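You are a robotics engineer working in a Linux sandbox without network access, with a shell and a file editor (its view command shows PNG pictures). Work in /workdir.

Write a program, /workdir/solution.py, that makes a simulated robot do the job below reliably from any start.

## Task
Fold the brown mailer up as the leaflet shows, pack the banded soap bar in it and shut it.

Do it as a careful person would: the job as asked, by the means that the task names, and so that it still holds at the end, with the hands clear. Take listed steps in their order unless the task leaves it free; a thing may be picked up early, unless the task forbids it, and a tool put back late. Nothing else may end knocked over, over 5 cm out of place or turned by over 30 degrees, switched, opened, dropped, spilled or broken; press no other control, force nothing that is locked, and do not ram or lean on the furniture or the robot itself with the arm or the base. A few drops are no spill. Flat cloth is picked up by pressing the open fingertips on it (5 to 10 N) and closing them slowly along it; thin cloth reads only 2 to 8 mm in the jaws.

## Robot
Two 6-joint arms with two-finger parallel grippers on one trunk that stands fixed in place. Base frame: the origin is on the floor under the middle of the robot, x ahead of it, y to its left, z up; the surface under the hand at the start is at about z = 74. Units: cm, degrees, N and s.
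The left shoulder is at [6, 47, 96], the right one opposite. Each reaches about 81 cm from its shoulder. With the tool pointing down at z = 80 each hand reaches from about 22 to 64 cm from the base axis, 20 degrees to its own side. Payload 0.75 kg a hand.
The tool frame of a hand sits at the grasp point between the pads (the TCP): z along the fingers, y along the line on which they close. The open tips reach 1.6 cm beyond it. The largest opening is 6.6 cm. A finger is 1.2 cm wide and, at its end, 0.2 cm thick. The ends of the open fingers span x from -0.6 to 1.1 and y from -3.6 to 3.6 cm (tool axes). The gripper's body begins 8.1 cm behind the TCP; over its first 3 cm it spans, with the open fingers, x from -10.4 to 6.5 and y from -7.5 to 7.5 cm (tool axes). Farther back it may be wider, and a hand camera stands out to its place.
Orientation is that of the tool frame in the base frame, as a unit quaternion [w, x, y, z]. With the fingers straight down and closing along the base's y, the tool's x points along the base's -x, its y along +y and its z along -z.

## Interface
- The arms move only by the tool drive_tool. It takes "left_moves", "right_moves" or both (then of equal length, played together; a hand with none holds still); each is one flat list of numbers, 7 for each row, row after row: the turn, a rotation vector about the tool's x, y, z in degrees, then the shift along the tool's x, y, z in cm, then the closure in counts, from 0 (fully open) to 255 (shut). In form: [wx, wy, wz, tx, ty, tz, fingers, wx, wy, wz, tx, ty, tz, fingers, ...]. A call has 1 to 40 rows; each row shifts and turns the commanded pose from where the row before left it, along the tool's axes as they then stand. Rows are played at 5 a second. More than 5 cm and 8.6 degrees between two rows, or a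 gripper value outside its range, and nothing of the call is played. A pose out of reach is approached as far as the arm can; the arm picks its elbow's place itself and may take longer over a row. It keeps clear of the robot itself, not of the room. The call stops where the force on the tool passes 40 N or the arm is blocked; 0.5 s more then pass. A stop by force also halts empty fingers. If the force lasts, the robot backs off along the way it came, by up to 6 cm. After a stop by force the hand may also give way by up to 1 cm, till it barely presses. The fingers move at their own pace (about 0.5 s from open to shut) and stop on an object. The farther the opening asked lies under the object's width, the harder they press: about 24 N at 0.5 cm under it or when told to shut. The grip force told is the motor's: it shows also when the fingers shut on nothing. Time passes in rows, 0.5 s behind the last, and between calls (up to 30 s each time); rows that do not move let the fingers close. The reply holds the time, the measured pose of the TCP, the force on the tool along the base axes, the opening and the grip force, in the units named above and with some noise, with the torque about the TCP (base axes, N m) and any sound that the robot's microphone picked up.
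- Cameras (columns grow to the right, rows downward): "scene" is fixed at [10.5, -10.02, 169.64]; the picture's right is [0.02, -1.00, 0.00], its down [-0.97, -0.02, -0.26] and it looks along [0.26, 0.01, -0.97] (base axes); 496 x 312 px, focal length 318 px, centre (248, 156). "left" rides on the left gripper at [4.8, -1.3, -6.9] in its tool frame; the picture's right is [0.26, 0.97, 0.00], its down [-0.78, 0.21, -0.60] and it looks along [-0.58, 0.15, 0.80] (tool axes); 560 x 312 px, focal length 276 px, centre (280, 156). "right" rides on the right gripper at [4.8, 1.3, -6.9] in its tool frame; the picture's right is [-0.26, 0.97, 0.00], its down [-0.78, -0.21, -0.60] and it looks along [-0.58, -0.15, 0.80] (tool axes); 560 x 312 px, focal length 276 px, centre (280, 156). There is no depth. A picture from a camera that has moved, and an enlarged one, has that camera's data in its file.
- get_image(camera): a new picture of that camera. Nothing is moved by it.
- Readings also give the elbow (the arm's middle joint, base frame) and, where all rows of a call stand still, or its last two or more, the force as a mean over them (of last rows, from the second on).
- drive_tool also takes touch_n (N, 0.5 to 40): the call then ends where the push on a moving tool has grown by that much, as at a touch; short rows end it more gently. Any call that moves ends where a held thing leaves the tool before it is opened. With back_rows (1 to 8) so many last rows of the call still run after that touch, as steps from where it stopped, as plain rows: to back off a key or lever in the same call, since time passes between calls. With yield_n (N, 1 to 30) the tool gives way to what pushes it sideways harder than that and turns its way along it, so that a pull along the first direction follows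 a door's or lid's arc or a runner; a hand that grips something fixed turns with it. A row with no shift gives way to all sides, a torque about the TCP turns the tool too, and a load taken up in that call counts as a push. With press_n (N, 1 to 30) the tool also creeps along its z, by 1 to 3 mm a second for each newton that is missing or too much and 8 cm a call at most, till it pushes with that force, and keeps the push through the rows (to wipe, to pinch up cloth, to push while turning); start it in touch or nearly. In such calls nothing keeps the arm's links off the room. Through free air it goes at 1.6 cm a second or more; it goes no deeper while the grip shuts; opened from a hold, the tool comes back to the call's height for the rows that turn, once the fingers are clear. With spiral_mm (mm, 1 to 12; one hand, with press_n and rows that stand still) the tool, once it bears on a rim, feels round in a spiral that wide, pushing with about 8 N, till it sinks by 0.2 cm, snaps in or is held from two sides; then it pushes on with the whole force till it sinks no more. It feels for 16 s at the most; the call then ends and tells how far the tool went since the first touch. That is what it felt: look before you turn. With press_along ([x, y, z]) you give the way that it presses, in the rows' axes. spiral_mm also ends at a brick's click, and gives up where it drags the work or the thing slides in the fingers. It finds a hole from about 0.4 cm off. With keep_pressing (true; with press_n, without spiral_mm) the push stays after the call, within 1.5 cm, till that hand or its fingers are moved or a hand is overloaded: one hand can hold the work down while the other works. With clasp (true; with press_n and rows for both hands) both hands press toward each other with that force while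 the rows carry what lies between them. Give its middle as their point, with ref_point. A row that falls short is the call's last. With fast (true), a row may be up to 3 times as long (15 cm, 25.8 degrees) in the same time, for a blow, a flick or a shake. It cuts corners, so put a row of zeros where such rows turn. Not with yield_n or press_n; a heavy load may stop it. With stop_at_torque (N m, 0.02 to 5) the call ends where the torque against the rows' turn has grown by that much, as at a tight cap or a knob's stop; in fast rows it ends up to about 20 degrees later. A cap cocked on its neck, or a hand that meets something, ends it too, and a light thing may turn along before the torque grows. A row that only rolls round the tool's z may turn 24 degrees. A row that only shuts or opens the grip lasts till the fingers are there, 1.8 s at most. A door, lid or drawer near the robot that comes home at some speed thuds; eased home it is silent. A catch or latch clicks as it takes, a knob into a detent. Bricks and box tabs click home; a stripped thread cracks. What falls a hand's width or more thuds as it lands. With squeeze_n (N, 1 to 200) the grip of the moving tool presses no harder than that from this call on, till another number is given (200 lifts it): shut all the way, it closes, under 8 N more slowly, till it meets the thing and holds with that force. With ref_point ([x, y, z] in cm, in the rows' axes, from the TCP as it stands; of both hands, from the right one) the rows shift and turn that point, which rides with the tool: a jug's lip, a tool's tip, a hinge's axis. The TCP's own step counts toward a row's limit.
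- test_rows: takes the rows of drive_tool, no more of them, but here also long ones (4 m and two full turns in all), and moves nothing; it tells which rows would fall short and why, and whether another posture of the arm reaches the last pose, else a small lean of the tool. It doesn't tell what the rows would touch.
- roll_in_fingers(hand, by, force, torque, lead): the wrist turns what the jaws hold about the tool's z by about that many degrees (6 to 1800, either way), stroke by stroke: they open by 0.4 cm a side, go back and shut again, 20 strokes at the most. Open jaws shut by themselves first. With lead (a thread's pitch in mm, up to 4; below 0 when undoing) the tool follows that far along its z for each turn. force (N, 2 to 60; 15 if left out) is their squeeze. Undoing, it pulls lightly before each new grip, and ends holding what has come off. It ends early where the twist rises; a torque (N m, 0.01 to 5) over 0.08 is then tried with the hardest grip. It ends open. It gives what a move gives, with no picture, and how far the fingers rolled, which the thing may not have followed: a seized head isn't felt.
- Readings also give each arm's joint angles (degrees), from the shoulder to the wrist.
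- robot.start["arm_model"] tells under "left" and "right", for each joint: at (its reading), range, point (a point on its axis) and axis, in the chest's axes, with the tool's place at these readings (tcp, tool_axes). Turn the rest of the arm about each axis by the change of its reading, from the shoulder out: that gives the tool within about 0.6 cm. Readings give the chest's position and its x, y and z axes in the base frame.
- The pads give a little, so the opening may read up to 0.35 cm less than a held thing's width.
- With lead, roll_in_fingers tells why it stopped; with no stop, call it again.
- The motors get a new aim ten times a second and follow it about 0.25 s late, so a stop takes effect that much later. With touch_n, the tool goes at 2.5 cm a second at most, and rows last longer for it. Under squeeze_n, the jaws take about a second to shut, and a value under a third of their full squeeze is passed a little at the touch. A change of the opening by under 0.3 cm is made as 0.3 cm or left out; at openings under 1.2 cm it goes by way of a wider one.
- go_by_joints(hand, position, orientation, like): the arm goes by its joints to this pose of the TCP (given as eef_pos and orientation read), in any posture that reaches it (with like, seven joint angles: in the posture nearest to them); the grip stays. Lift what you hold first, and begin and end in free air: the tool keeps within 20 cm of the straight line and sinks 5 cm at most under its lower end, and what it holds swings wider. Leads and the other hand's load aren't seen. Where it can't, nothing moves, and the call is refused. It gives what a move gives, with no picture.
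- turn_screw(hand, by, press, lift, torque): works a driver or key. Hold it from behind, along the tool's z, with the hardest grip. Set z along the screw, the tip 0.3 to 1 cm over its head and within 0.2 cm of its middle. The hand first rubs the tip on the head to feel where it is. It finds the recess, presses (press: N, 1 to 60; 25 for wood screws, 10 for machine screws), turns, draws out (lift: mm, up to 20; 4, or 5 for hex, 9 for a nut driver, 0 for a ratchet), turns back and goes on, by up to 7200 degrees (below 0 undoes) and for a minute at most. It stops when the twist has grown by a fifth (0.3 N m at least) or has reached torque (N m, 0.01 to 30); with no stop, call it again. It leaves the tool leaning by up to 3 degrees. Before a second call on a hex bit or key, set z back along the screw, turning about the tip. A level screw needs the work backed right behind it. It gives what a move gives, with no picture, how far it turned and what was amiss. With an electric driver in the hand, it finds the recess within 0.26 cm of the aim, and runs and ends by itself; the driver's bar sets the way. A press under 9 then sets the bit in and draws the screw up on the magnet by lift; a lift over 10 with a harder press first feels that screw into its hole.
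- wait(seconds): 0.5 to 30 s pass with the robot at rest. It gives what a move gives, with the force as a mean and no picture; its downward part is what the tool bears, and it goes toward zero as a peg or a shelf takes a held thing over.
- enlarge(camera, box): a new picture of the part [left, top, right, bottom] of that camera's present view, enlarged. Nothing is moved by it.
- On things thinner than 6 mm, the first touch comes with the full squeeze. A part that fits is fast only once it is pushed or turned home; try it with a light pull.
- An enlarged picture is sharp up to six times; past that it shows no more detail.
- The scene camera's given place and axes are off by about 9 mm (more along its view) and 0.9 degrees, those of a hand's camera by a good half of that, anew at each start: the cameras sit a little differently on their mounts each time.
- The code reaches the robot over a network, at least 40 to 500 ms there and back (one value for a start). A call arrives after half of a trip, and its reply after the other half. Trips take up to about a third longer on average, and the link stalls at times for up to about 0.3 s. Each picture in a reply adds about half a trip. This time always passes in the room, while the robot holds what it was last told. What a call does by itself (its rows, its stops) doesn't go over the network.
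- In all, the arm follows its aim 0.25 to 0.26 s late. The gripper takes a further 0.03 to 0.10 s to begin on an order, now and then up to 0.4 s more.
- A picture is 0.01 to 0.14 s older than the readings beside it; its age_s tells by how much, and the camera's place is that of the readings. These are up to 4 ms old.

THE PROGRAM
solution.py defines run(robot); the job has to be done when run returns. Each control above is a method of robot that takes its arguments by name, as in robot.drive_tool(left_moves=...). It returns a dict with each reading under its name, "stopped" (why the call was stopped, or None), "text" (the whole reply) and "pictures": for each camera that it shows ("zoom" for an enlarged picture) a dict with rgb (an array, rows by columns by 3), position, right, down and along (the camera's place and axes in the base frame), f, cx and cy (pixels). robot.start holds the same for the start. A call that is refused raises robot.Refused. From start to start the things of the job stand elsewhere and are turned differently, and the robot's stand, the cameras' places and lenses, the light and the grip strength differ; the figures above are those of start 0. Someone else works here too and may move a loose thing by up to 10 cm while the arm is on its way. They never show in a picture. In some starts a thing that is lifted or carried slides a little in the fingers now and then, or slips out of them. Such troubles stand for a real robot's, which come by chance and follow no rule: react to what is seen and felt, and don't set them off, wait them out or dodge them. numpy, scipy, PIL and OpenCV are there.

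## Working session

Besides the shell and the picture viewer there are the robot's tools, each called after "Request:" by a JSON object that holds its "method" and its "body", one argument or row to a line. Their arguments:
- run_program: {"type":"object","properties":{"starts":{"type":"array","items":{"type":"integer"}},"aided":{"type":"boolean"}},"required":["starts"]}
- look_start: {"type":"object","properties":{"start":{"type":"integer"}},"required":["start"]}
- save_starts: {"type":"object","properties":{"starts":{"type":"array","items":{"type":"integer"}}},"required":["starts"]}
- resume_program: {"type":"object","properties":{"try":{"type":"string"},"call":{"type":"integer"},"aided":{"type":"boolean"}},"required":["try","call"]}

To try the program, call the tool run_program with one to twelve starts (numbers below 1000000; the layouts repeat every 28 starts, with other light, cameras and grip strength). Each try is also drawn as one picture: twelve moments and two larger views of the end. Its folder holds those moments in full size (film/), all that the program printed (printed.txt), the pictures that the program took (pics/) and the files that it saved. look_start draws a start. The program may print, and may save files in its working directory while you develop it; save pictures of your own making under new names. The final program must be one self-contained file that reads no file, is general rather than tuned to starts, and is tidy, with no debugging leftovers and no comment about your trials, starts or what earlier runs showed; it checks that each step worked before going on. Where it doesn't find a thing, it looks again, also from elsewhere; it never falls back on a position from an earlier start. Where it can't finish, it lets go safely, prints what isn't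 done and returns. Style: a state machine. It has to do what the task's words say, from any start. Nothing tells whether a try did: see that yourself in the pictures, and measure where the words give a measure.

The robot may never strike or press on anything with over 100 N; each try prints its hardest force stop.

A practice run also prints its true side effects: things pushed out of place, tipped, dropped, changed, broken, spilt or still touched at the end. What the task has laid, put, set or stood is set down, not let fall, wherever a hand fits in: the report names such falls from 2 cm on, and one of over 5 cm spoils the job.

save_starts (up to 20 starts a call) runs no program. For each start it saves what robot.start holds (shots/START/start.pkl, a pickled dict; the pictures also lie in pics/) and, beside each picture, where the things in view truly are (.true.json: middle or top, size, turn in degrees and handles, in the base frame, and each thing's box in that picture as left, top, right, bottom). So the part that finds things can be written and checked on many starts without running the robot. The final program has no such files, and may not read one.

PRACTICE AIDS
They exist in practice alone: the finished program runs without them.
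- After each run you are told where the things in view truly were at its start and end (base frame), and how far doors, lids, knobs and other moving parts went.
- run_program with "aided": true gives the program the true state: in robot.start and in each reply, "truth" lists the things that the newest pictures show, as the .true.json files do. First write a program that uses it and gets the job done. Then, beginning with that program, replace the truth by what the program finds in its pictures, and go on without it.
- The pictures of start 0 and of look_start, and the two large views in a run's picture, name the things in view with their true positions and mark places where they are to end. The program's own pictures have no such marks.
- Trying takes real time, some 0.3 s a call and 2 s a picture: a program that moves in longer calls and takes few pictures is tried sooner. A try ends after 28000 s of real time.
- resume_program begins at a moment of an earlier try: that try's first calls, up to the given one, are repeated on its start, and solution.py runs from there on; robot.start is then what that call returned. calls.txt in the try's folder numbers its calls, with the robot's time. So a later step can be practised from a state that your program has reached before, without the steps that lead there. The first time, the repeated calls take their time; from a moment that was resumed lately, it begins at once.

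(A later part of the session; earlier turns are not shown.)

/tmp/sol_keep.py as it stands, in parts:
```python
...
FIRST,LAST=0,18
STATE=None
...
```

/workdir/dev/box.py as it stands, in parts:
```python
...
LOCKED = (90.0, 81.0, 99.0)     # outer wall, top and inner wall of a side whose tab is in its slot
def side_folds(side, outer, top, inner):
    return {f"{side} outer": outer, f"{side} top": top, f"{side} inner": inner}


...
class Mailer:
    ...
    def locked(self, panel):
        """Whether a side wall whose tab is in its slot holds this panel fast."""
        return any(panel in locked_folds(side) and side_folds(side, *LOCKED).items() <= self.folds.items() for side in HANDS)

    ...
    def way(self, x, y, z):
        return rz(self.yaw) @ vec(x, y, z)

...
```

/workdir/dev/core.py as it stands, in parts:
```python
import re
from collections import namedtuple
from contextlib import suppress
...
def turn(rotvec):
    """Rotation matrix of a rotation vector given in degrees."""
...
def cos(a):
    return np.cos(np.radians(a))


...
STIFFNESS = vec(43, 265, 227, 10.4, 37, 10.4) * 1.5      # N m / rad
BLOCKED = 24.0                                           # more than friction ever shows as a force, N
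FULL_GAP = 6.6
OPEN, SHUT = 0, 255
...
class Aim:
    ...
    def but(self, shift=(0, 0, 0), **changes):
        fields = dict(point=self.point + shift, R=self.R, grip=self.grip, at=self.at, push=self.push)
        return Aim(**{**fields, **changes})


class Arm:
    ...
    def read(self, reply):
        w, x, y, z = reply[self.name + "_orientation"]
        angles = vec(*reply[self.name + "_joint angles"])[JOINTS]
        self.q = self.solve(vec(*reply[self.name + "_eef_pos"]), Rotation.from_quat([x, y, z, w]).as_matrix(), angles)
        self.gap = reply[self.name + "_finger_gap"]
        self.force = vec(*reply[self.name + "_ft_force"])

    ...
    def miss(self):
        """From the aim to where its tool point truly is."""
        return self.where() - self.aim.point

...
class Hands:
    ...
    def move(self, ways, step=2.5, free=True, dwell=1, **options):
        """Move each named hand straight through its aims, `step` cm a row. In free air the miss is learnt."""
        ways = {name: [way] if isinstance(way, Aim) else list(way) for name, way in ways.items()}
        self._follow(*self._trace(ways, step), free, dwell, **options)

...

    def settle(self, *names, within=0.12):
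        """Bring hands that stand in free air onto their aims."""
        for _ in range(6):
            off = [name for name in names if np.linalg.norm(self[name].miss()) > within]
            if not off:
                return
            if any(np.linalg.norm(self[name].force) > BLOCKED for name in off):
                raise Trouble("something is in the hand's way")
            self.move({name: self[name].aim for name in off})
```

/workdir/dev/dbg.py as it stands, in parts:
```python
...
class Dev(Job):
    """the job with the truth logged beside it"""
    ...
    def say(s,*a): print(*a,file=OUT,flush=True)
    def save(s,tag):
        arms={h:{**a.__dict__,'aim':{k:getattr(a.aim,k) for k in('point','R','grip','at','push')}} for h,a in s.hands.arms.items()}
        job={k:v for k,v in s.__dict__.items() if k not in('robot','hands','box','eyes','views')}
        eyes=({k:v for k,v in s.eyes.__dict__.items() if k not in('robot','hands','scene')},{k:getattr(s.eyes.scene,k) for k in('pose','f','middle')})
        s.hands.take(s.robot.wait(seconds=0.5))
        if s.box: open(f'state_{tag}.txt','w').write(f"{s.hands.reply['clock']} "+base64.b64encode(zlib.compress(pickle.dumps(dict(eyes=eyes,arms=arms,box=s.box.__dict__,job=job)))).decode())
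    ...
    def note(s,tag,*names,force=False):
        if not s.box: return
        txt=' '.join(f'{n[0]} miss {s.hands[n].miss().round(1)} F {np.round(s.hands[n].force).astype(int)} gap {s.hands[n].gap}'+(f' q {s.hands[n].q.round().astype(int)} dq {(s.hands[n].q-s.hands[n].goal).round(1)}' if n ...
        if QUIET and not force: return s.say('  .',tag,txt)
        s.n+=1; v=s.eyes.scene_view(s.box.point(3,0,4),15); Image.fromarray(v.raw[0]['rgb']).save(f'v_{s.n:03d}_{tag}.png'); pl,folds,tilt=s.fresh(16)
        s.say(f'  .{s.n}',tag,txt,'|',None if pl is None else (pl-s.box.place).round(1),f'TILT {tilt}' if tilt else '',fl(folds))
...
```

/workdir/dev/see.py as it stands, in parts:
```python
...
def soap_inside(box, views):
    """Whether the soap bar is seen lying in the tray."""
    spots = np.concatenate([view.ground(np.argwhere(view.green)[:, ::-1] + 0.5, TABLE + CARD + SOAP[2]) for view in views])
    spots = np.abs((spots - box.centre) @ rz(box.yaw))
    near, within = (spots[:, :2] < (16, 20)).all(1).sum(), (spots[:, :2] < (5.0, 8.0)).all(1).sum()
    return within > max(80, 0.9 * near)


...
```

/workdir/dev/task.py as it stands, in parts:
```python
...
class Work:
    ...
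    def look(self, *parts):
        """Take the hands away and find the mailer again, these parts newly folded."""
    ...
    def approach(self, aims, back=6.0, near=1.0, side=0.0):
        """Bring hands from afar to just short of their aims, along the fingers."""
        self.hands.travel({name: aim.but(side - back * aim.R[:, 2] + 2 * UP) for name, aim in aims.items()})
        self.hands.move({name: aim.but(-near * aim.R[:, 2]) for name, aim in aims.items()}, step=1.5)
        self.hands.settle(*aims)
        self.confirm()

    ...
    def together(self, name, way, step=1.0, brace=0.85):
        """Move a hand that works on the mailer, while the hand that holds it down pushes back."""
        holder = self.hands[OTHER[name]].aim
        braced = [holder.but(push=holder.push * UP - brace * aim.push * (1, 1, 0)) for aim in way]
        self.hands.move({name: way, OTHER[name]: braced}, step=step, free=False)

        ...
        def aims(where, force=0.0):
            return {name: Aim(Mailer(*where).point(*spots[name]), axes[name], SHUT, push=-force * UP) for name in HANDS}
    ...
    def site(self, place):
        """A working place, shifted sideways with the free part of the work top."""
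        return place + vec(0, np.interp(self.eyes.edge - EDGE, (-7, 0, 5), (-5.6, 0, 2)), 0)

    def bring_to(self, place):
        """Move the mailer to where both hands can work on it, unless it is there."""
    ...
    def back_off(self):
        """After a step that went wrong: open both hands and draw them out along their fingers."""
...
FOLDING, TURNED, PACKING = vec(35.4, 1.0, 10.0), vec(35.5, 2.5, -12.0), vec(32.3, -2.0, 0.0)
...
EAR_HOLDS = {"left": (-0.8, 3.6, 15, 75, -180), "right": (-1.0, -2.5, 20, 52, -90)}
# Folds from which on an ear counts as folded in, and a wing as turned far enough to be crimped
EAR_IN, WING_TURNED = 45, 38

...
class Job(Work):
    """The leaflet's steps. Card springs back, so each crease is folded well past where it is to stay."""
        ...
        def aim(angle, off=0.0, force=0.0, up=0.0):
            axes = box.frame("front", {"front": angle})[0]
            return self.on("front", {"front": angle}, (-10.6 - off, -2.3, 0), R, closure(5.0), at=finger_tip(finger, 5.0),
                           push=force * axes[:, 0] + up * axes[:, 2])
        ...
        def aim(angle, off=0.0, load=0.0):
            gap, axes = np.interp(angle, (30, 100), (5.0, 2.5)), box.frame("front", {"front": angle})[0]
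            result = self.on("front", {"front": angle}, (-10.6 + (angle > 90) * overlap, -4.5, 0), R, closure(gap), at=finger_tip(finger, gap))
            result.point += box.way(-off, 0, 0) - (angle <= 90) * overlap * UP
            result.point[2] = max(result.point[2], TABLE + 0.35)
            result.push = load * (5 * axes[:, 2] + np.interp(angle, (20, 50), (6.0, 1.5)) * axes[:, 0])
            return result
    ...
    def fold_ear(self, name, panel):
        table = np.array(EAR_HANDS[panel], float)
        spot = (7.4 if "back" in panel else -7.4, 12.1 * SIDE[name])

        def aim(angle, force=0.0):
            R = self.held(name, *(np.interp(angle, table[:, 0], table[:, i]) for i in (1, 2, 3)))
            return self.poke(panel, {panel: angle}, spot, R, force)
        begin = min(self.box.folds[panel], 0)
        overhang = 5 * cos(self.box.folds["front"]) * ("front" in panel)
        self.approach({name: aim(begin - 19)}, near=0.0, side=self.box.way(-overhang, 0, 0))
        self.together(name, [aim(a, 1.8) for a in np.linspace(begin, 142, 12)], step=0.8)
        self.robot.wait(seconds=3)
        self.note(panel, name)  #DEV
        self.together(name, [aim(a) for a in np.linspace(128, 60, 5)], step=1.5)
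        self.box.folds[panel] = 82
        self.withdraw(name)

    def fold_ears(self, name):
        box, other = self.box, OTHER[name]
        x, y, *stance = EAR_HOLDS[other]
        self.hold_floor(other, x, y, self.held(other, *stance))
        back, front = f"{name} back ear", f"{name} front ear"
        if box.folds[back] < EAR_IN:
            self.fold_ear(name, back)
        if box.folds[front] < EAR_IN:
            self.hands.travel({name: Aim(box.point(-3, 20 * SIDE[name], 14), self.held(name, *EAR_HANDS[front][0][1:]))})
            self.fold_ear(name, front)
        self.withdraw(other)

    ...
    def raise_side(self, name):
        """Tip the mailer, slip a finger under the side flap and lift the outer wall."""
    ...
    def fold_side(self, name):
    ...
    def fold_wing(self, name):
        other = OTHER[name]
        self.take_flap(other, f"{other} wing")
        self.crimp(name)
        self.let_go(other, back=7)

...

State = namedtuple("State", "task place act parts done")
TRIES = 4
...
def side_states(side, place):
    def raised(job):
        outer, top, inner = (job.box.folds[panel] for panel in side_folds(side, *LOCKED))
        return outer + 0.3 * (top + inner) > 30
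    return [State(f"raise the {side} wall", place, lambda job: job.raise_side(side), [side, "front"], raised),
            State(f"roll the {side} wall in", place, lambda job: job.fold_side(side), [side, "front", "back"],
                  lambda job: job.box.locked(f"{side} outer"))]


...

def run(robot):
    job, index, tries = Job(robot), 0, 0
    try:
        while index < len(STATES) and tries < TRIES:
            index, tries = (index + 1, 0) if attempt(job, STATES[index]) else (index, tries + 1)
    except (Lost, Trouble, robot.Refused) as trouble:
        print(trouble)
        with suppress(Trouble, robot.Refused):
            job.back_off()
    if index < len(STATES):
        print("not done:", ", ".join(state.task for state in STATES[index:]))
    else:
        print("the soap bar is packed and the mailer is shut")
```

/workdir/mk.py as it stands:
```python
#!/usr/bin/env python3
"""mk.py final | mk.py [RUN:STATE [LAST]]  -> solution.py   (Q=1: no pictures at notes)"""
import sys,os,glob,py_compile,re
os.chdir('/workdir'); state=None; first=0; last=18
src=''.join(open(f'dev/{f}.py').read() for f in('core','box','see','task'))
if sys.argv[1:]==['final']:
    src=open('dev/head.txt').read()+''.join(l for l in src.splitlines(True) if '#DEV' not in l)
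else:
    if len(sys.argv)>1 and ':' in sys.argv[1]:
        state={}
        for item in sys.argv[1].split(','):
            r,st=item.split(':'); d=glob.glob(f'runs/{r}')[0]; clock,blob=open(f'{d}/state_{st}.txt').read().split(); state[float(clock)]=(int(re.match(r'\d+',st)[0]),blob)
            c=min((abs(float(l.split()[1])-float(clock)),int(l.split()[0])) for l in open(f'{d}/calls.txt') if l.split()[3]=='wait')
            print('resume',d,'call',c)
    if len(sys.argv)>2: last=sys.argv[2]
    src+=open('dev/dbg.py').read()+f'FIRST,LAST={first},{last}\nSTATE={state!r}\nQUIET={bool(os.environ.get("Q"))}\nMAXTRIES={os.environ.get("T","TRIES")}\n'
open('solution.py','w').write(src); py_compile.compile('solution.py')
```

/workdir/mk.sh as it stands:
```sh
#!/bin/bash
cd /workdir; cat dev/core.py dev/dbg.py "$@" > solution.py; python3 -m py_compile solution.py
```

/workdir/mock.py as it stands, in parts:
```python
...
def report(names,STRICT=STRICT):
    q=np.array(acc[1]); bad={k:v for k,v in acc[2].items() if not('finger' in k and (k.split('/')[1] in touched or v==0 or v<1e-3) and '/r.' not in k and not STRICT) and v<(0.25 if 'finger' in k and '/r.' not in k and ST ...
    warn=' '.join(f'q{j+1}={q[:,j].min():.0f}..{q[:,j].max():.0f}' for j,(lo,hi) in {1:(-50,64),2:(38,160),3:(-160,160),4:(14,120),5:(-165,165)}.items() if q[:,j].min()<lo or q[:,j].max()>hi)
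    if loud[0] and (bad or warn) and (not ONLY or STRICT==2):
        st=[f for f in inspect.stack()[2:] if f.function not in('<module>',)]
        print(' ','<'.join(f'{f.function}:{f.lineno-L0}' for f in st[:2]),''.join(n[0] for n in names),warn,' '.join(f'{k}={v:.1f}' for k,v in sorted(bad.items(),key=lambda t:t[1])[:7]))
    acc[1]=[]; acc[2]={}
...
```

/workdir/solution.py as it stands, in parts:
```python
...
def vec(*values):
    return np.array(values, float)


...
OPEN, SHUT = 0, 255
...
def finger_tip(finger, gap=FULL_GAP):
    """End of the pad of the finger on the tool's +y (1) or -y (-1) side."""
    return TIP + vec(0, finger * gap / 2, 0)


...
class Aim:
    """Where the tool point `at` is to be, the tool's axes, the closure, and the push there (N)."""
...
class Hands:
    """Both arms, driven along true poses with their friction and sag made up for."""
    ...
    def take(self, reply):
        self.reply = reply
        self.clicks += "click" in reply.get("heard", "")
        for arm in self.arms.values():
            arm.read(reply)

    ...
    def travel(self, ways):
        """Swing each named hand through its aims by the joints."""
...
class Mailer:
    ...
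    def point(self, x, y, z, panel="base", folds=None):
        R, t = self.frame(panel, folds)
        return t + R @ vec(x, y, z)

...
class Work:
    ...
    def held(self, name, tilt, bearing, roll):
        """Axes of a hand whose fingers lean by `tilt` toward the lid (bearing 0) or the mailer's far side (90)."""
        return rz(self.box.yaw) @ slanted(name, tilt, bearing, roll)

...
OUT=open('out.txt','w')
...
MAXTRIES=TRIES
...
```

View /tmp/s.png

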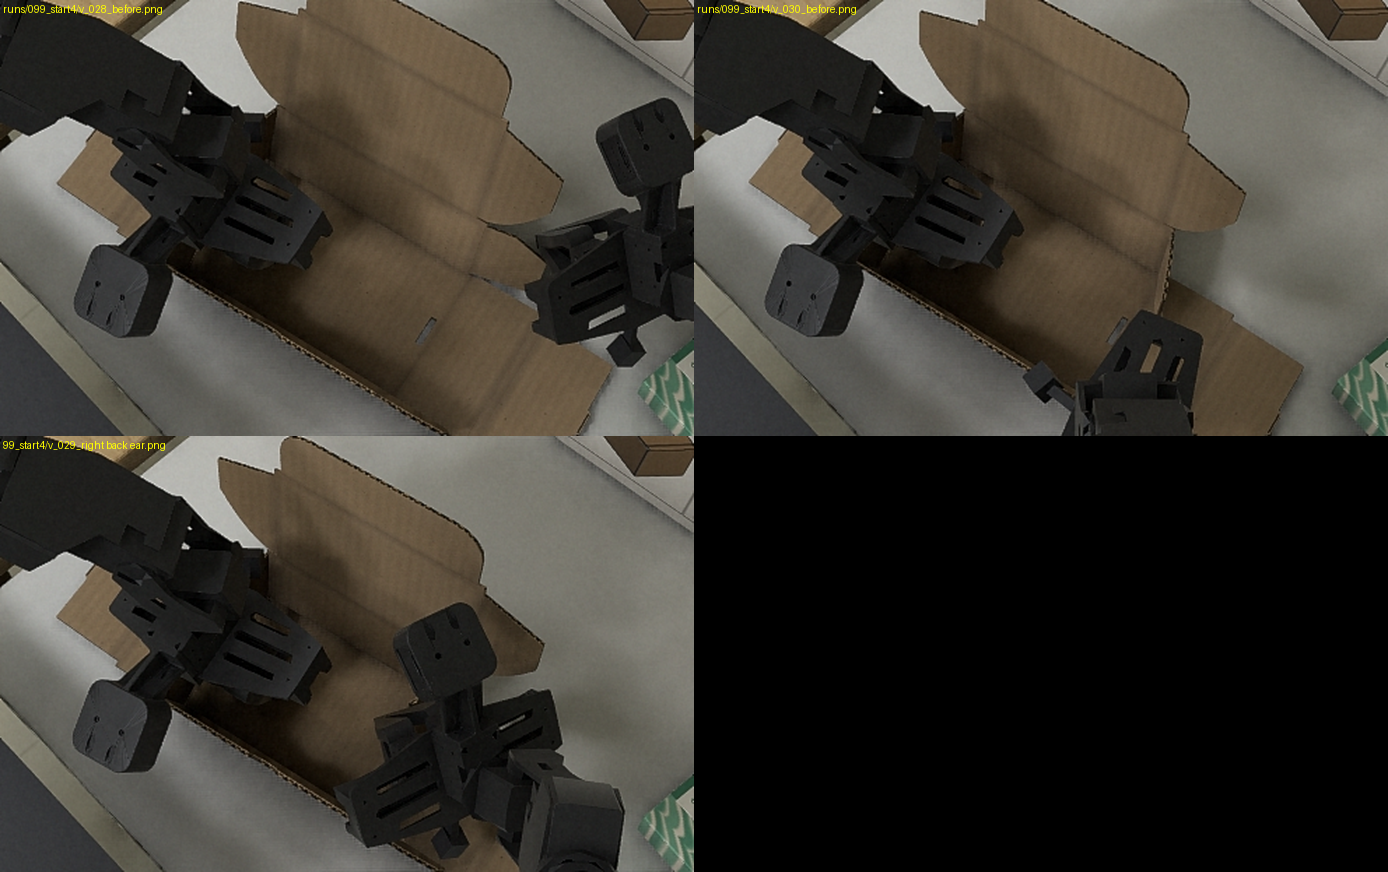

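```bash
cd /workdir && awk '/== 5 /{p=1} /== 6 /{p=0} p' runs/097_start4/out.txt | cut -c1-200; STRICT=1 FOLDS='{5:{"back":83,"right back ear":-17,"front":73}}' ./mock.py "range(1,7)" 2>&1 | awk '/^6/{p=1} p' | cut -c1-250
```

```text
== 5 fold the left ears in 
   confirm [ 0.06 -0.1   0.05] 0.92
  .25 left back ear l miss [0.4 0.1 0.2] F [ 0  1 -1] gap 0.0 | [-0.2  0.1  0.4]  back=80 front=78 Lbe=141 lid=6 Rbe=-16
  .26 left front ear l miss [-0.4 -0.4  0. ] F [ 2 -1 -2] gap 0.0 | [-0.2  0.1  0.4]  back=80 front=73 Lbe=81 Lfe=150 lid=6 Rbe=-16
[27] look 725s [35.6  0.4 13.8] fit 0.98 back=80 front=73 Lbe=86 Lfe=79 lid=6 Rbe=-17 | off [ 0.  -0.  -0.4]  Lfe-6
6 fold the right ears in
  approach:57<hold:75 l  l.cam/left wing=1.2
  hold:76<hold_floor:80 l  l.cam/left wing=1.1 l.cam/lid=1.1
  approach:57<fold_ear:400 r  r.finger+1/right back ear=0.0
  together:95<fold_ear:401 rl  r.finger+1/right back ear=0.0 r.finger-1/right back ear=0.0 r.dummy/tuck=0.1 r.dummy/right wing=0.2 r.rail/right wing=0.6 r.dummy/lid=0.6 r.motor/right wing=0.9
  together:95<fold_ear:404 rl  r.finger-1/right back ear=0.0 r.finger+1/right back ear=0.0 r.dummy/right wing=0.6 r.dummy/tuck=0.8 l.cam/left wing=1.1 l.cam/lid=1.1 r.dummy/lid=1.1
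  approach:57<fold_ear:400 r  r.finger+1/right front ear=0.0
  together:95<fold_ear:401 rl  r.finger-1/right front ear=0.0 r.finger+1/right front ear=0.0 l.cam/left wing=1.1 l.cam/lid=1.1 r.rail/right wing=1.2
  together:95<fold_ear:404 rl  r.finger+1/right front ear=0.0 r.finger-1/right front ear=0.0 l.cam/left wing=1.1 l.cam/lid=1.1 r.rail/right wing=1.2
  withdraw:66<fold_ears:418 l  l.cam/left wing=1.1 l.cam/lid=1.1
rows 1002
```

```bash
cd /workdir && cat > ed.py <<'E'
def edit(p):
    global s,path
    path='/workdir/'+p; s=open(path).read()
def rep(a,b,n=1):
    global s
    assert s.count(a)==n,(a,s.count(a)); s=s.replace(a,b); open(path,'w').write(s)
def span(a,b): return s[s.index(a):s.index(b) if b else None]
E
python3 - <<'E'
exec(open('/workdir/ed.py').read())
edit('dev/core.py')
rep(span('    def settle(self',None),'''    def settle(self, *names):
        """Bring hands that stand in free air onto their aims. Nothing is learnt from a hand that something holds up."""
        biases = {name: self[name].bias.copy() for name in names}
        for count in range(6):
            off = [name for name in names if 0.12 < np.linalg.norm(self[name].miss()) < (np.inf if count < 3 else 0.5)]
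            if not off:
                break
            self.move({name: self[name].aim for name in off})
        for name in names:
            if np.linalg.norm(self[name].miss()) > 0.5:
                print("held up", name, self[name].miss(), self.reply["clock"])  #DEV
                self[name].bias = biases[name]
''')
rep('''BLOCKED = 24.0                                           # more than friction ever shows as a force, N
''','')
rep('''"_ft_force"])''','''"_ft_force"])  #DEV''')
edit('dev/task.py')
rep('''        self.approach({name: aim(begin - 19)}, near=0.0, side=self.box.way(-overhang, 0, 0))
''','''        self.approach({name: aim(begin - 19).but(self.box.way(BEHIND * ("back" in panel), 0, 0))}, near=0.0, side=self.box.way(-overhang, 0, 0))
''')
edit('dev/dbg.py')
rep(">1.2 and tag",">0.9 and tag")
E
for b in 0.6 1.0 1.4 1.8; do sed -i "s/self.box.way([A-Z0-9.]* \* (\"back\" in panel)/self.box.way($b * (\"back\" in panel)/" dev/task.py; echo $b; sed 's/v<(0.25 if/v<(0.9 if/' mock.py > /tmp/mock2.py;  STRICT=1 FOLDS='{4:{"back":83,"right back ear":-17,"left back ear":-17,"front":73}}' python3 /tmp/mock2.py "range(1,7)" 2>&1 | awk '/^5/{p=1} p' | grep "approach.*fold_ear" | cut -c1-200; done
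```

```text
0.6
  approach:57<fold_ear:400 l  l.finger+1/left back ear=0.3
  approach:57<fold_ear:400 l  l.finger+1/left front ear=0.0 l.finger-1/left front ear=0.0
  approach:57<fold_ear:400 r  r.finger+1/right back ear=0.0 r.finger+1/right wing=0.4 r.finger-1/right back ear=0.9
  approach:57<fold_ear:400 r  r.finger+1/right front ear=0.0
1.0
  approach:56<fold_ear:400 l  l.finger-1/left wing=1.2
  approach:57<fold_ear:400 l  l.finger+1/left back ear=0.7
  approach:57<fold_ear:400 l  l.finger+1/left front ear=0.0 l.finger-1/left front ear=0.0
  approach:57<fold_ear:400 r  r.finger+1/right back ear=0.1 r.finger+1/right wing=0.8
  approach:57<fold_ear:400 r  r.finger+1/right front ear=0.0
1.4
  approach:56<fold_ear:400 l  l.finger-1/left wing=1.1
  approach:57<fold_ear:400 l  l.finger+1/left front ear=0.0 l.finger-1/left front ear=0.0
  approach:57<fold_ear:400 r  r.finger+1/right back ear=0.4
  approach:57<fold_ear:400 r  r.finger+1/right front ear=0.0
1.8
  approach:56<fold_ear:400 l  l.finger-1/left wing=1.0
  approach:57<fold_ear:400 l  l.rail/left wing=1.2
  approach:57<fold_ear:400 l  l.finger+1/left front ear=0.0 l.finger-1/left front ear=0.0
  approach:57<fold_ear:400 r  r.finger+1/right back ear=0.7
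  approach:57<fold_ear:400 r  r.finger+1/right front ear=0.0
```

```bash
cd /workdir && python3 - <<'E'
exec(open('/workdir/ed.py').read())
edit('dev/task.py')
rep(span('        overhang = 5 *','        self.together(name, [aim(a, 1.8)'),'''        clear = 1.8 if "back" in panel else -0.8 - 4 * cos(self.box.folds["front"])    # the wall leans out over the ear
        self.approach({name: aim(begin - 19).but(self.box.way(clear, 0, 0))}, near=0.0)
''')
rep('''# Folds from which on an ear counts as folded in, and a wing as turned far enough to be crimped
EAR_IN, WING_TURNED = 45, 38''','''# Folds from which on an ear counts as folded in, and a wing as turned far enough to be crimped
EAR_IN, WING_TURNED = {"front": 45, "back": 65}, 38''')
rep('if box.folds[back] < EAR_IN:','if box.folds[back] < EAR_IN["back"]:')
rep('if box.folds[front] < EAR_IN:','if box.folds[front] < EAR_IN["front"]:')
rep(span('State = namedtuple',None),'''State = namedtuple("State", "task place act parts done needs", defaults=[()])
TRIES = 5


def folded(**ranges):
    """Test that these panels' folds lie within their ranges."""
    return lambda job: all(low <= job.box.folds[panel.replace("_", " ")] <= high for panel, (low, high) in ranges.items())


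def ears_state(side):
    ears = {f"{side} {wall} ear": (least, 130) for wall, least in EAR_IN.items()}
    return State(f"fold the {side} ears in", FOLDING, lambda job: job.fold_ears(side), ["front", "back", *ears], folded(**ears))


def side_states(side, place):
    def raised(job):
        outer, top, inner = (job.box.folds[panel] for panel in side_folds(side, *LOCKED))
        return outer + 0.3 * (top + inner) > 30
    parts = [side, "front", "back", f"{side} back ear"]
    return [State(f"raise the {side} wall", place, lambda job: job.raise_side(side), parts, raised, [f"fold the {side} ears in"]),
            State(f"roll the {side} wall in", place, lambda job: job.fold_side(side), parts,
                  lambda job: job.box.locked(f"{side} outer"), [f"raise the {side} wall"])]


def wing_state(side):
    return State(f"fold the {side} wing", PACKING, lambda job: job.fold_wing(side), ["lid", f"{side} wing"],
                 folded(**{f"{side} wing": (82, 120)}), ["turn the wings in"])


STATES = {state.task: state for state in (
    State("find the flat mailer", None, Job.survey, [], lambda job: True),
    State("lift the front wall", FOLDING, Job.lift_front, ["front"], folded(front=(17, 110))),
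    State("fold the front wall up", FOLDING, Job.fold_front, ["front"], folded(front=(62, 110)), ["lift the front wall"]),
    State("raise the back wall", FOLDING, Job.raise_back, ["front", "back", "lid"], folded(back=(60, 110))),
    State("crease the back wall", FOLDING, Job.crease_back, ["back", "lid", "left back ear", "right back ear"],
          folded(back=(78, 110)), ["raise the back wall"]),
    ears_state("left"),
    ears_state("right"),
    *side_states("left", FOLDING),
    *side_states("right", TURNED),
    State("open the lid wide", None, Job.open_lid, ["lid"], folded(lid=(-60, -33))),
    State("pack the soap bar", PACKING, Job.pack_soap, ["lid"], lambda job: soap_inside(job.box, job.views)),
    State("fold the tuck flap", PACKING, Job.fold_tuck, ["lid", "tuck"], folded(tuck=(52, 90))),
    State("turn the wings in", PACKING, Job.turn_wings, ["lid", "left wing", "right wing"],
          folded(left_wing=(WING_TURNED, 120), right_wing=(WING_TURNED, 120))),
    wing_state("right"),
    wing_state("left"),
    State("bring the lid forward", PACKING, Job.lower_lid, ["lid"], folded(lid=(10, 120))),
    State("shut the lid", PACKING, Job.shut_lid, ["lid", "tuck"], folded(lid=(85, 120)), ["bring the lid forward"]),
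)}


def attempt(job, state):
    """One go at a state: put the mailer in place, act, look; tells whether the state's work is seen done."""
    try:
        if state.place is not None:
            job.bring_to(job.site(state.place))
        state.act(job)
        job.look(*state.parts)
    except (Trouble, job.robot.Refused) as trouble:
        print(f"{state.task}: {trouble}")
        job.say("TROUBLE", state.task, trouble)  #DEV
        job.note("trouble", force=True)  #DEV
        job.back_off()
        if not job.box:
            return False
        job.look(*state.parts)
    return state.done(job)


def work_through(job, agenda):
    """Take the states in turn. One that fails is tried again, after those before it whose work has come undone."""
    tries = Counter()
    while agenda and tries[agenda[0]] < TRIES:
        state = STATES[agenda[0]]
        job.begin(state.task, tries[state.task])  #DEV
        tries[state.task] += 1
        if attempt(job, state):
            del agenda[0]
        else:
            agenda[:0] = [task for task in state.needs if not STATES[task].done(job)]


def run(robot):
    job, agenda = Job(robot), list(STATES)
    try:
        work_through(job, agenda)
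    except (Lost, Trouble, robot.Refused) as trouble:
        print(trouble)
        with suppress(Trouble, robot.Refused):
            job.back_off()
    print("not done: " + ", ".join(agenda) if agenda else "the soap bar is packed and the mailer is shut")
''')
edit('dev/core.py')
rep('from collections import namedtuple','from collections import Counter, namedtuple')
edit('dev/dbg.py')
rep(span('def run(robot):',None),'''    def begin(s,task,tries):
        index=list(STATES).index(task)
        if s.box and not s.resumed: s.save(f'{index}'+' abcd'[tries].strip())
        s.resumed=False; s.say('==',index,task,f'(try {tries})' if tries else '')
def run(robot):
    global TRIES
    index,blob=STATE[min(STATE,key=lambda t:abs(t-robot.start['clock']))] if STATE else (FIRST,None)
    job,last,TRIES=Dev(robot,blob),LAST if LAST>=0 else index-LAST-1,MAXTRIES
    agenda=list(STATES)[index:last+1]; job.resumed=bool(STATE)
    if STATE and index in(12,): job.look('lid')
    try:
        work_through(job,agenda)
        if not agenda: job.save(f'{last+1}')
    except (Lost,Trouble,robot.Refused) as trouble:
        job.say('END',repr(trouble),traceback.format_exc()[-600:])
    job.say('RESULT',list(STATES).index(agenda[0]) if agenda else last+1,f'{job.hands.reply["clock"]:.0f}s')
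''')
E
grep -n "STATES" mock.py; sed -i 's/STATES\[\([a-z]*\)\]/list(STATES.values())[\1]/g' mock.py; grep -n "STATES" mock.py; sed 's/v<(0.25 if/v<(0.9 if/' mock.py > /tmp/mock2.py; for f in 78 62; do STRICT=1 FOLDS='{4:{"back":83,"right back ear":-17,"left back ear":-17,"front":'$f'}}' python3 /tmp/mock2.py "range(1,7)" 2>&1 | awk '/^5/{p=1} p' | grep -E "approach.*fold_ear|rror" | cut -c1-200; done; grep -n "ear" dev/task.py | grep -n "parts\|look" 
```

```text
63:for i,st in enumerate(STATES[1:],1):
63:for i,st in enumerate(STATES[1:],1):
41:760:    parts = [side, "front", "back", f"{side} back ear"]
42:761:    return [State(f"raise the {side} wall", place, lambda job: job.raise_side(side), parts, raised, [f"fold the {side} ears in"]),
```

```bash
cd /workdir && python3 - <<'E'
exec(open('/workdir/ed.py').read())
edit('dev/task.py')
rep('''    parts = [side, "front", "back", f"{side} back ear"]
''','')
rep('''job.raise_side(side), parts, raised''','''job.raise_side(side), [side, "front"], raised''')
rep('''job.fold_side(side), parts,''','''job.fold_side(side), [side, "front", "back"],''')
edit('mock.py')
rep('STATES[1:]','list(STATES.values())[1:]')
E
sed 's/v<(0.25 if/v<(0.9 if/' mock.py > /tmp/mock2.py; for f in 78 62; do echo $f; STRICT=1 FOLDS='{4:{"back":83,"right back ear":-17,"left back ear":-17,"front":'$f'}}' python3 /tmp/mock2.py "range(1,7)" 2>&1 | awk '/^5|Trace/{p=1} p' | grep -E "approach.*fold_ear|rror" | cut -c1-200; done;  ./mock.py "range(1,19)" 2>&1 | tail -1; ./mk.py 097_start4:9 10 && cat >> solution.py <<'E'
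_f0=Hands._follow
def _f(h,rows,last,free,dwell,**o):
    _f0(h,rows,last,free,dwell,**o)
    if 'right' in rows:
        a=h['right']; print('   f',int(free),len(rows['right']),'q',a.q.round().astype(int),'dq',(a.q-a.goal).round(1),'b',a.bias.round(1),'F',a.force.round().astype(int),file=OUT,flush=True)
Hands._follow=_f
E
```

```text
78
  approach:56<fold_ear:400 l  l.finger-1/left wing=1.0
  approach:57<fold_ear:400 l  l.rail/left wing=1.2
  approach:57<fold_ear:400 r  r.finger+1/right back ear=0.7
62
  approach:56<fold_ear:400 l  l.finger-1/left wing=1.0
  approach:57<fold_ear:400 l  l.rail/left wing=1.2
  approach:57<fold_ear:400 r  r.finger+1/right back ear=0.7
rows 2460
resume runs/097_start4 call (0.0, 525)
```

Request:
{"method": "resume_program", "body": {
  "try": "097_start4",
  "call": 525,
  "aided": true
}}

```text
start 4: the program ran to its end; ended at 1149 s after 99 calls; force stops 0; side effects: none; picture: runs/100_start4/film.png
truly, at the start (base frame, cm): brown mailer middle [33.5, -5.4, 74.1], turned -75.0 degrees; banded soap bar middle [48.6, -24.6, 75.5], turned 178.0 degrees; brown mailer inside top [33.9, -5.3, 74.3], turned -75.0 degrees; guest soap middle [44.8, -37.0, 76.7], turned -93.0 degrees; guest soap middle [38.8, -37.0, 76.7], turned -88.0 degrees; guest soap middle [32.8, -37.0, 76.7], turned -92.0 degrees; brown mailer right inner wall middle [38.2, -22.4, 74.1], turned to -0.0 degrees (shut 90.0, open 0.0); brown mailer right wall top middle [37.4, -19.5, 74.1], turned to -0.0 degrees (shut 90.0, open 0.0); brown mailer right outer wall middle [36.6, -16.5, 74.1], turned to -0.0 degrees (shut 90.0, open 0.0); brown mailer right back ear middle [43.9, -13.6, 74.1], turned to 0.0 degrees (shut 90.0, open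 0.0); brown mailer left outer wall middle [30.4, 5.8, 74.1], turned to -0.0 degrees (shut 90.0, open 0.0); brown mailer right front ear middle [28.9, -17.8, 74.1], turned to -0.0 degrees (shut 90.0, open 0.0); brown mailer left front ear middle [23.2, 2.9, 74.1], turned to -0.0 degrees (shut 90.0, open 0.0); brown mailer left wall top middle [29.6, 8.8, 74.1], turned to -0.0 degrees (shut 90.0, open 0.0); brown mailer left inner wall middle [28.8, 11.7, 74.1], turned to -0.0 degrees (shut 90.0, open 0.0); brown mailer front wall middle [25.9, -7.5, 74.1], turned to 0.0 degrees (shut 90.0, open 0.0)
truly, at the end (base frame, cm): brown mailer middle [35.1, 1.8, 74.1], turned -103.0 degrees; banded soap bar middle [49.3, -24.6, 75.5], turned 174.0 degrees; brown mailer inside top [35.5, 1.7, 74.3], turned -103.0 degrees; brown mailer right lid wing middle [37.6, -8.7, 84.7], turned to 1.0 degrees (shut 90.0, open 0.0); brown mailer left lid wing middle [42.0, 10.1, 84.7], turned to 0.2 degrees (shut 90.0, open 0.0); brown mailer tuck flap middle [39.3, 0.8, 92.0], turned to 1.1 degrees (shut 90.0, open 0.0); brown mailer left wall top middle [37.0, 10.1, 79.7], turned to 80.1 degrees (shut 90.0, open 0.0); brown mailer right wall top middle [33.1, -6.5, 79.7], turned to 80.5 degrees (shut 90.0, open 0.0); brown mailer left front ear middle [34.2, 10.8, 76.8], turned to 89.4 degrees (shut 90.0, open 0.0); brown mailer left outer wall middle [37.1, 10.4, 76.9], turned to 89.6 degrees (shut 90.0, open 0.0); brown mailer left inner wall middle [36.9, 9.8, 77.1], turned to 99.0 degrees (shut 90.0, open 0.0); brown mailer right outer wall middle [33.1, -6.8, 76.9], turned to 89.5 degrees (shut 90.0, open 0.0); brown mailer right inner wall middle [33.2, -6.1, 77.1], turned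 to 98.6 degrees (shut 90.0, open 0.0); brown mailer lid middle [39.8, 0.7, 84.6], turned to 4.9 degrees (shut 90.0, open 0.0); brown mailer front wall middle [30.0, 3.0, 76.9], turned to 89.0 degrees (shut 90.0, open 0.0); brown mailer left back ear middle [39.9, 9.4, 76.8], turned to 89.4 degrees (shut 90.0, open 0.0)
truly, parts that move: brown mailer right inner wall turns from 90 (shut) to 0 (open) degrees: -0 at the start, -1.1 to 110 on the way, 98.6 at the end; brown mailer right wall top turns from 90 (shut) to 0 (open) degrees: -0 at the start, -0.8 to 98.4 on the way, 80.5 at the end; brown mailer right outer wall turns from 90 (shut) to 0 (open) degrees: -0 at the start, -0 to 90.5 on the way, 89.5 at the end; brown mailer right back ear turns from 90 (shut) to 0 (open) degrees: 0 at the start, -17.2 to 129.8 on the way, 89.4 at the end; brown mailer left outer wall turns from 90 (shut) to 0 (open) degrees: -0 at the start, -0 to 90.5 on the way, 89.6 at the end; brown mailer right front ear turns from 90 (shut) to 0 (open) degrees: -0 at the start, -0.7 to 151 on the way, 89.4 at the end; brown mailer left front ear turns from 90 (shut) to 0 (open) degrees: -0 at the start, -0 to 90.2 on the way, 89.4 at the end; brown mailer left wall top turns from 90 (shut) to 0 (open) degrees: -0 at the start, -0 to 98.2 on the way, 80.1 at the end
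held up right [-0.15  0.5   0.3 ] 987.2
roll the right wall in: the right wall is not between the fingers
```

```bash
cd /workdir && cat runs/100*/out.txt | grep -v confirm | cut -c1-170 | head -34; cat runs/100*/printed.txt
```

```text
== 9 raise the right wall 
   f 1 16 q [ 36  10 140 101  40 -51] dq [ 0.5  0.4 -0.6  2.5  2.2 -2. ] b [-0.5  0.6 -0.1 -1.1  0.3  0.9] F [ 2  1 -3]
   f 1 3 q [ 36  23 141 115  45 -68] dq [ 0.5  0.  -0.   1.7  2.6 -0.9] b [-0.6  0.6 -0.1 -1.4 -0.   1.2] F [-4 -3  3]
   f 1 1 q [ 36  23 141 114  44 -68] dq [ 0.5  0.  -0.1  1.4  1.8 -0.6] b [-0.8  0.6 -0.1 -1.8 -0.4  1.4] F [ 0 -1  1]
   f 1 1 q [ 36  23 141 114  44 -67] dq [ 0.5  0.  -0.1  0.8  1.1  0.2] b [-1.   0.6 -0.  -2.1 -0.7  1.4] F [-2  0 -1]
   f 1 1 q [ 36  23 141 113  44 -67] dq [ 0.5 -0.  -0.1  0.6  1.  -0.2] b [-1.2  0.6  0.  -2.3 -1.1  1.5] F [-2 -1  0]
   f 1 3 q [ 41  24 135 115  41 -63] dq [ 0.7 -0.5 -0.4  0.5  1.2  0.4] b [-0.9  0.8  0.  -1.6 -0.4  1.1] F [-2 -2  2]
  .40 under r miss [-0.1  0.9  0.8] F [-2 -2  2] gap 6.59 q [ 41  24 135 115  41 -63] dq [ 0.7 -0.5 -0.4  0.5  1.2  0.4] l miss [-0.2  0.1 -0.2] F [ 0  1 -2] gap 0.19 | [
   f 0 15 q [ 53  23 107  55  21  12] dq [-0.  -1.   0.   1.1 -0.9 -0.6] b [-0.9  0.8  0.  -1.6 -0.4  1.1] F [-3 -7  2]
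  .41 raised r miss [0.5 0.3 1. ] F [-3 -7  2] gap 6.59 q [ 53  23 107  55  21  12] dq [-0.  -1.   0.   1.1 -0.9 -0.6] | [-0.2 -0.   0. ] TILT 2 back=88 front=90 lid=5 Ri
   f 0 5 q [ 43  19 131 105  33 -49] dq [-0.  -0.1 -0.6  1.4  1.1 -1.1] b [-0.9  0.8  0.  -1.6 -0.4  1.1] F [1 0 2]
   f 1 4 q [ 37  10 137  95  34 -42] dq [-0.1  0.4 -0.1  1.7  0.8 -1.4] b [-0.8  0.6  0.1 -1.9 -0.6  1.4] F [ 8  3 -6]
   f 1 24 q [ 52  -7 116  -4  59 -16] dq [-0.4 -1.5  1.  -1.5 -2.1  1.7] b [-0.7  1.  -0.3 -1.6 -0.3  1.1] F [-1 -1  0]
[42] look 1015s [ 35.    2.9 -13. ] fit 0.91 back=89 front=89 lid=4 Rbe=74 Rfe=93 Ro=51 | off [ 0.2 -0.  -0.3]  Rt-7
== 10 roll the right wall in 
   f 1 15 q [  52   -5  134    7   30 -114] dq [-0.2 -0.5 -0.  -0.2 -2.3  0.4] b [-0.6  1.1 -0.3 -1.5  0.1  0.9] F [3 3 0]
   f 1 3 q [  54    8  133   14   19 -120] dq [ 0.2  0.1 -0.4  1.2 -1.9 -1.3] b [-0.7  1.1 -0.1 -1.9  0.4  1.3] F [1 2 0]
   f 0 32 q [ 63  39  86 -17  53 -95] dq [-0.4 -0.4 -0.4 -1.8  0.5  1.9] b [-0.7  1.1 -0.1 -1.9  0.4  1.3] F [ -4 -10   2]
  .43 rolled r miss [ 1.  -0.2  0.6] F [ -4 -10   2] gap 6.59 q [ 63  39  86 -17  53 -95] dq [-0.4 -0.4 -0.4 -1.8  0.5  1.9] | [-0.2  0.2  0.3]  back=88 front=89 Rbe=87 R
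   f 0 2 q [ 64  40  86 -18  52 -95] dq [-0.4 -0.7 -0.6 -2.   0.   1.9] b [-0.7  1.1 -0.1 -1.9  0.4  1.3] F [0 1 4]
   f 0 1 q [ 63  40  86 -18  52 -95] dq [-0.7 -0.3 -0.6 -2.   0.1  1.6] b [-0.7  1.1 -0.1 -1.9  0.4  1.3] F [2 3 2]
  .44 squeezed r miss [ 1.3 -0.1  0.6] F [2 3 2] gap 0.5 q [ 63  40  86 -18  52 -95] dq [-0.7 -0.3 -0.6 -2.   0.1  1.6] | [ 0.1  0.5 -0.7]  back=89 front=89 Rbe=90 Rfe=90
TROUBLE roll the right wall in the right wall is not between the fingers
  .45 trouble  | [ 0.1  0.5 -0.7]  back=89 front=89 Rbe=90 Rfe=90 Ro=90 Rt=5
   f 0 1 q [ 64  40  85 -20  51 -93] dq [-0.  -0.1 -0.5 -1.8 -0.2  1.6] b [-0.7  1.1 -0.1 -1.9  0.4  1.3] F [ 0 -1 -1]
   f 1 8 q [ 65  30  82 -18  64 -95] dq [ 0.  -0.3  0.  -1.8 -0.5  1.7] b [-0.7  1.2 -0.1 -1.5  0.6  0.9] F [ 4  8 -1]
   f 1 24 q [ 52  -6 115  -3  60 -17] dq [-0.3 -0.5  0.7 -0.9 -1.1  1. ] b [-0.6  1.4 -0.4 -1.2  0.9  0.6] F [ 0  0 -3]
   f 1 1 q [ 52  -4 114  -4  61 -17] dq [-0.5  0.9 -0.6 -1.1  0.7  0.8] b [-0.4  1.1 -0.2 -0.9  0.7  0.3] F [-2 -1  4]
[46] look 1066s [ 35.3   6.4 -15.7] fit 0.89 back=89 front=89 lid=5 Rbe=76 Rfe=93 Ri=6 Ro=50 Rt=4 | off [ 0.2 -0.1 -0.9]  
== 10 roll the right wall in (try 1)
   f 1 24 q [ 52  -4 115  -3  61 -18] dq [-0.2  1.  -0.2 -0.6  0.2  0.2] b [-0.4  0.7 -0.1 -0.6  0.6  0.3] F [2 2 0]
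[47] look 1093s [ 35.6   2.8 -12.1] fit 0.93 back=89 front=89 lid=5 Rbe=79 Rfe=94 Ri=4 Ro=49 Rt=6 | off [ 0.1 -0.  -0.3]  Rfe+7 Rbe-6
   f 1 15 q [  50   -3  132    8   34 -118] dq [-0.5  1.  -0.3 -0.5  0.2 -0.1] b [-0.2  0.4  0.  -0.5  0.6  0.3] F [ 3  4 -2]
   f 1 3 q [  52    8  132   14   23 -122] dq [-0.2  0.   0.1 -0.1  0.4  0.1] b [-0.1  0.4 -0.  -0.4  0.4  0.3] F [0 1 3]
held up right [-0.15  0.5   0.3 ] 987.2
roll the right wall in: the right wall is not between the fingers
```

```bash
cd /workdir && for s in 1 2 3 4 5 6 8; do awk '/== 9 /{exit} /^\[/{l=$0} END{print l}' runs/097_start$s/out.txt | cut -c1-50; done; ./mk.py 097_start4:9 10 >/dev/null && cat >> solution.py <<'E'
def run(robot):
    index,blob=STATE[min(STATE)]; job=Dev(robot,blob); H=job.hands; a=H['right']; box=job.box
    print(a.limits.tolist())
    R=job.held('right',55,95,0)
    for dx in (2,1,0,-1,-2):
        aim=Aim(box.point(-1,-21.9,7.5)+vec(dx,0,0),R,OPEN,at=finger_tip(int(np.sign(R[:,1]@box.way(0,-1,0)))))
        b=a.bias.copy(); H.travel({'right':aim}); a.bias=b; H.take(robot.wait(seconds=1))
        print(dx,a.q.round(),(a.q-a.goal).round(1),a.miss().round(1),a.force,H.reply['right_torque'])
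        if dx==0:
            Image.fromarray(robot.get_image(camera='scene')['pictures']['scene']['rgb']).save('v_scene.png')
            print(robot.test_rows(right_moves=[0,0,0,2,0,0,0, 0,0,0,2,0,0,0])['text'][:600])
E
```

```text
[33] look 848s [ 35.6   2.1 -11. ] fit 0.88 back=8
[29] look 712s [ 36.    1.7 -12. ] fit 0.91 back=8
[30] look 734s [ 35.4   2.3 -10.7] fit 0.96 back=8
[39] look 965s [ 35.1   3.  -11.8] fit 0.96 back=8
[39] look 1098s [ 35.    2.2 -11.2] fit 0.95 back=
[32] look 965s [ 35.5  -1.8 -11.8] fit 0.92 back=8
[34] look 819s [35.1  1.  13.8] fit 0.94 back=89 f
```

Request:
{"method": "resume_program", "body": {
  "try": "097_start4",
  "call": 525,
  "aided": true
}}

```text
start 4: the program ran to its end; ended at 984 s after 12 calls; force stops 0; side effects: none; picture: runs/101_start4/film.png
truly, at the start (base frame, cm): brown mailer middle [33.5, -5.4, 74.1], turned -75.0 degrees; banded soap bar middle [48.6, -24.6, 75.5], turned 178.0 degrees; brown mailer inside top [33.9, -5.3, 74.3], turned -75.0 degrees; guest soap middle [44.8, -37.0, 76.7], turned -93.0 degrees; guest soap middle [38.8, -37.0, 76.7], turned -88.0 degrees; guest soap middle [32.8, -37.0, 76.7], turned -92.0 degrees; brown mailer right inner wall middle [38.2, -22.4, 74.1], turned to -0.0 degrees (shut 90.0, open 0.0); brown mailer right wall top middle [37.4, -19.5, 74.1], turned to -0.0 degrees (shut 90.0, open 0.0); brown mailer right outer wall middle [36.6, -16.5, 74.1], turned to -0.0 degrees (shut 90.0, open 0.0); brown mailer right back ear middle [43.9, -13.6, 74.1], turned to 0.0 degrees (shut 90.0, open 0.0); brown mailer left outer wall middle [30.4, 5.8, 74.1], turned to -0.0 degrees (shut 90.0, open 0.0); brown mailer right front ear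 middle [28.9, -17.8, 74.1], turned to -0.0 degrees (shut 90.0, open 0.0); brown mailer left front ear middle [23.2, 2.9, 74.1], turned to -0.0 degrees (shut 90.0, open 0.0); brown mailer left wall top middle [29.6, 8.8, 74.1], turned to -0.0 degrees (shut 90.0, open 0.0); brown mailer left inner wall middle [28.8, 11.7, 74.1], turned to -0.0 degrees (shut 90.0, open 0.0); brown mailer front wall middle [25.9, -7.5, 74.1], turned to 0.0 degrees (shut 90.0, open 0.0)
truly, at the end (base frame, cm): brown mailer middle [34.8, 2.1, 74.1], turned -103.0 degrees; banded soap bar middle [49.3, -24.6, 75.5], turned 174.0 degrees; brown mailer inside top [35.2, 2.0, 74.3], turned -103.0 degrees; brown mailer right inner wall middle [31.0, -15.1, 74.3], turned to 1.2 degrees (shut 90.0, open 0.0); brown mailer right wall top middle [31.6, -12.2, 74.2], turned to 1.1 degrees (shut 90.0, open 0.0); brown mailer right lid wing middle [37.5, -8.4, 84.7], turned to 1.0 degrees (shut 90.0, open 0.0); brown mailer right outer wall middle [32.3, -9.2, 74.2], turned to 0.1 degrees (shut 90.0, open 0.0); brown mailer right front ear middle [30.0, -5.6, 76.8], turned to 86.5 degrees (shut 90.0, open 0.0); brown mailer right back ear middle [35.9, -7.6, 76.8], turned to 68.6 degrees (shut 90.0, open 0.0); brown mailer left lid wing middle [41.8, 10.5, 84.7], turned to 0.2 degrees (shut 90.0, open 0.0); brown mailer left wall top middle [36.7, 10.4, 79.7], turned to 80.1 degrees (shut 90.0, open 0.0); brown mailer tuck flap middle [39.2, 1.1, 92.0], turned to 1.1 degrees (shut 90.0, open 0.0); guest soap middle [26.8, -37.0, 76.7], turned -87.0 degrees; brown mailer lid middle [39.7, 1.0, 84.6], turned to 5.2 degrees (shut 90.0, open 0.0); guest soap middle [32.8, -37.0, 76.7], turned -92.0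 degrees; brown mailer front wall middle [29.7, 3.3, 76.9], turned to 88.2 degrees (shut 90.0, open 0.0)
truly, parts that move: brown mailer right inner wall turns from 90 (shut) to 0 (open) degrees: -0 at the start, -0 to 1.2 on the way, 1.2 at the end; brown mailer right wall top turns from 90 (shut) to 0 (open) degrees: -0 at the start, -0 to 1.1 on the way, 1.1 at the end; brown mailer right outer wall turns from 90 (shut) to 0 (open) degrees: -0 at the start, -0 to 0.1 on the way, 0.1 at the end; brown mailer right back ear turns from 90 (shut) to 0 (open) degrees: 0 at the start, 0 to 68.6 on the way, 68.6 at the end; brown mailer left outer wall turns from 90 (shut) to 0 (open) degrees: -0 at the start, -0 to 89.5 on the way, 89.5 at the end; brown mailer right front ear turns from 90 (shut) to 0 (open) degrees: -0 at the start, -0 to 86.5 on the way, 86.5 at the end; brown mailer left front ear turns from 90 (shut) to 0 (open) degrees: -0 at the start, -0 to 89.4 on the way, 89.4 at the end; brown mailer left wall top turns from 90 (shut) to 0 (open) degrees: -0 at the start, -0 to 80.1 on the way, 80.1 at the end
[[-175.0, 175.0], [-104.0, 70.0], [2.0, 178.0], [-175.0, 175.0], [-105.0, 126.0], [-175.0, 175.0]]
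2 [ 31.  15. 139. 101.  44. -56.] [ 0.7  0.2 -0.4  2.   2.1 -1.3] [-0.1  1.1  0.8] [ 0.4 -0.1  1.6] [-0.27, -0.09, -0.03]
1 [ 32.  15. 141. 104.  44. -57.] [ 0.6  0.7 -0.4  2.3  2.2 -1.5] [-0.   1.   0.5] [ 5.6  3.  -8.6] [-0.01, 0.0, 0.08]
0 [ 34.  14. 142. 106.  43. -59.] [ 0.6  0.5 -0.4  2.2  2.2 -1.6] [0.  1.  0.6] [ 0.5 -1.2 -0.5] [-0.29, -0.08, -0.04]
every row is in reach
-1 [ 35.  13. 144. 108.  44. -60.] [ 0.6  0.7 -0.5  2.   2.5 -1.5] [-0.1  1.   0.6] [-0.9 -0.3 -1.3] [-0.24, -0.02, -0.2]
-2 [ 36.  12. 146. 111.  43. -62.] [ 0.8  0.7 -0.5  2.6  2.3 -1.7] [0.  1.1 0.5] [ 4.3  2.5 -4.8] [-0.21, -0.07, 0.01]
```

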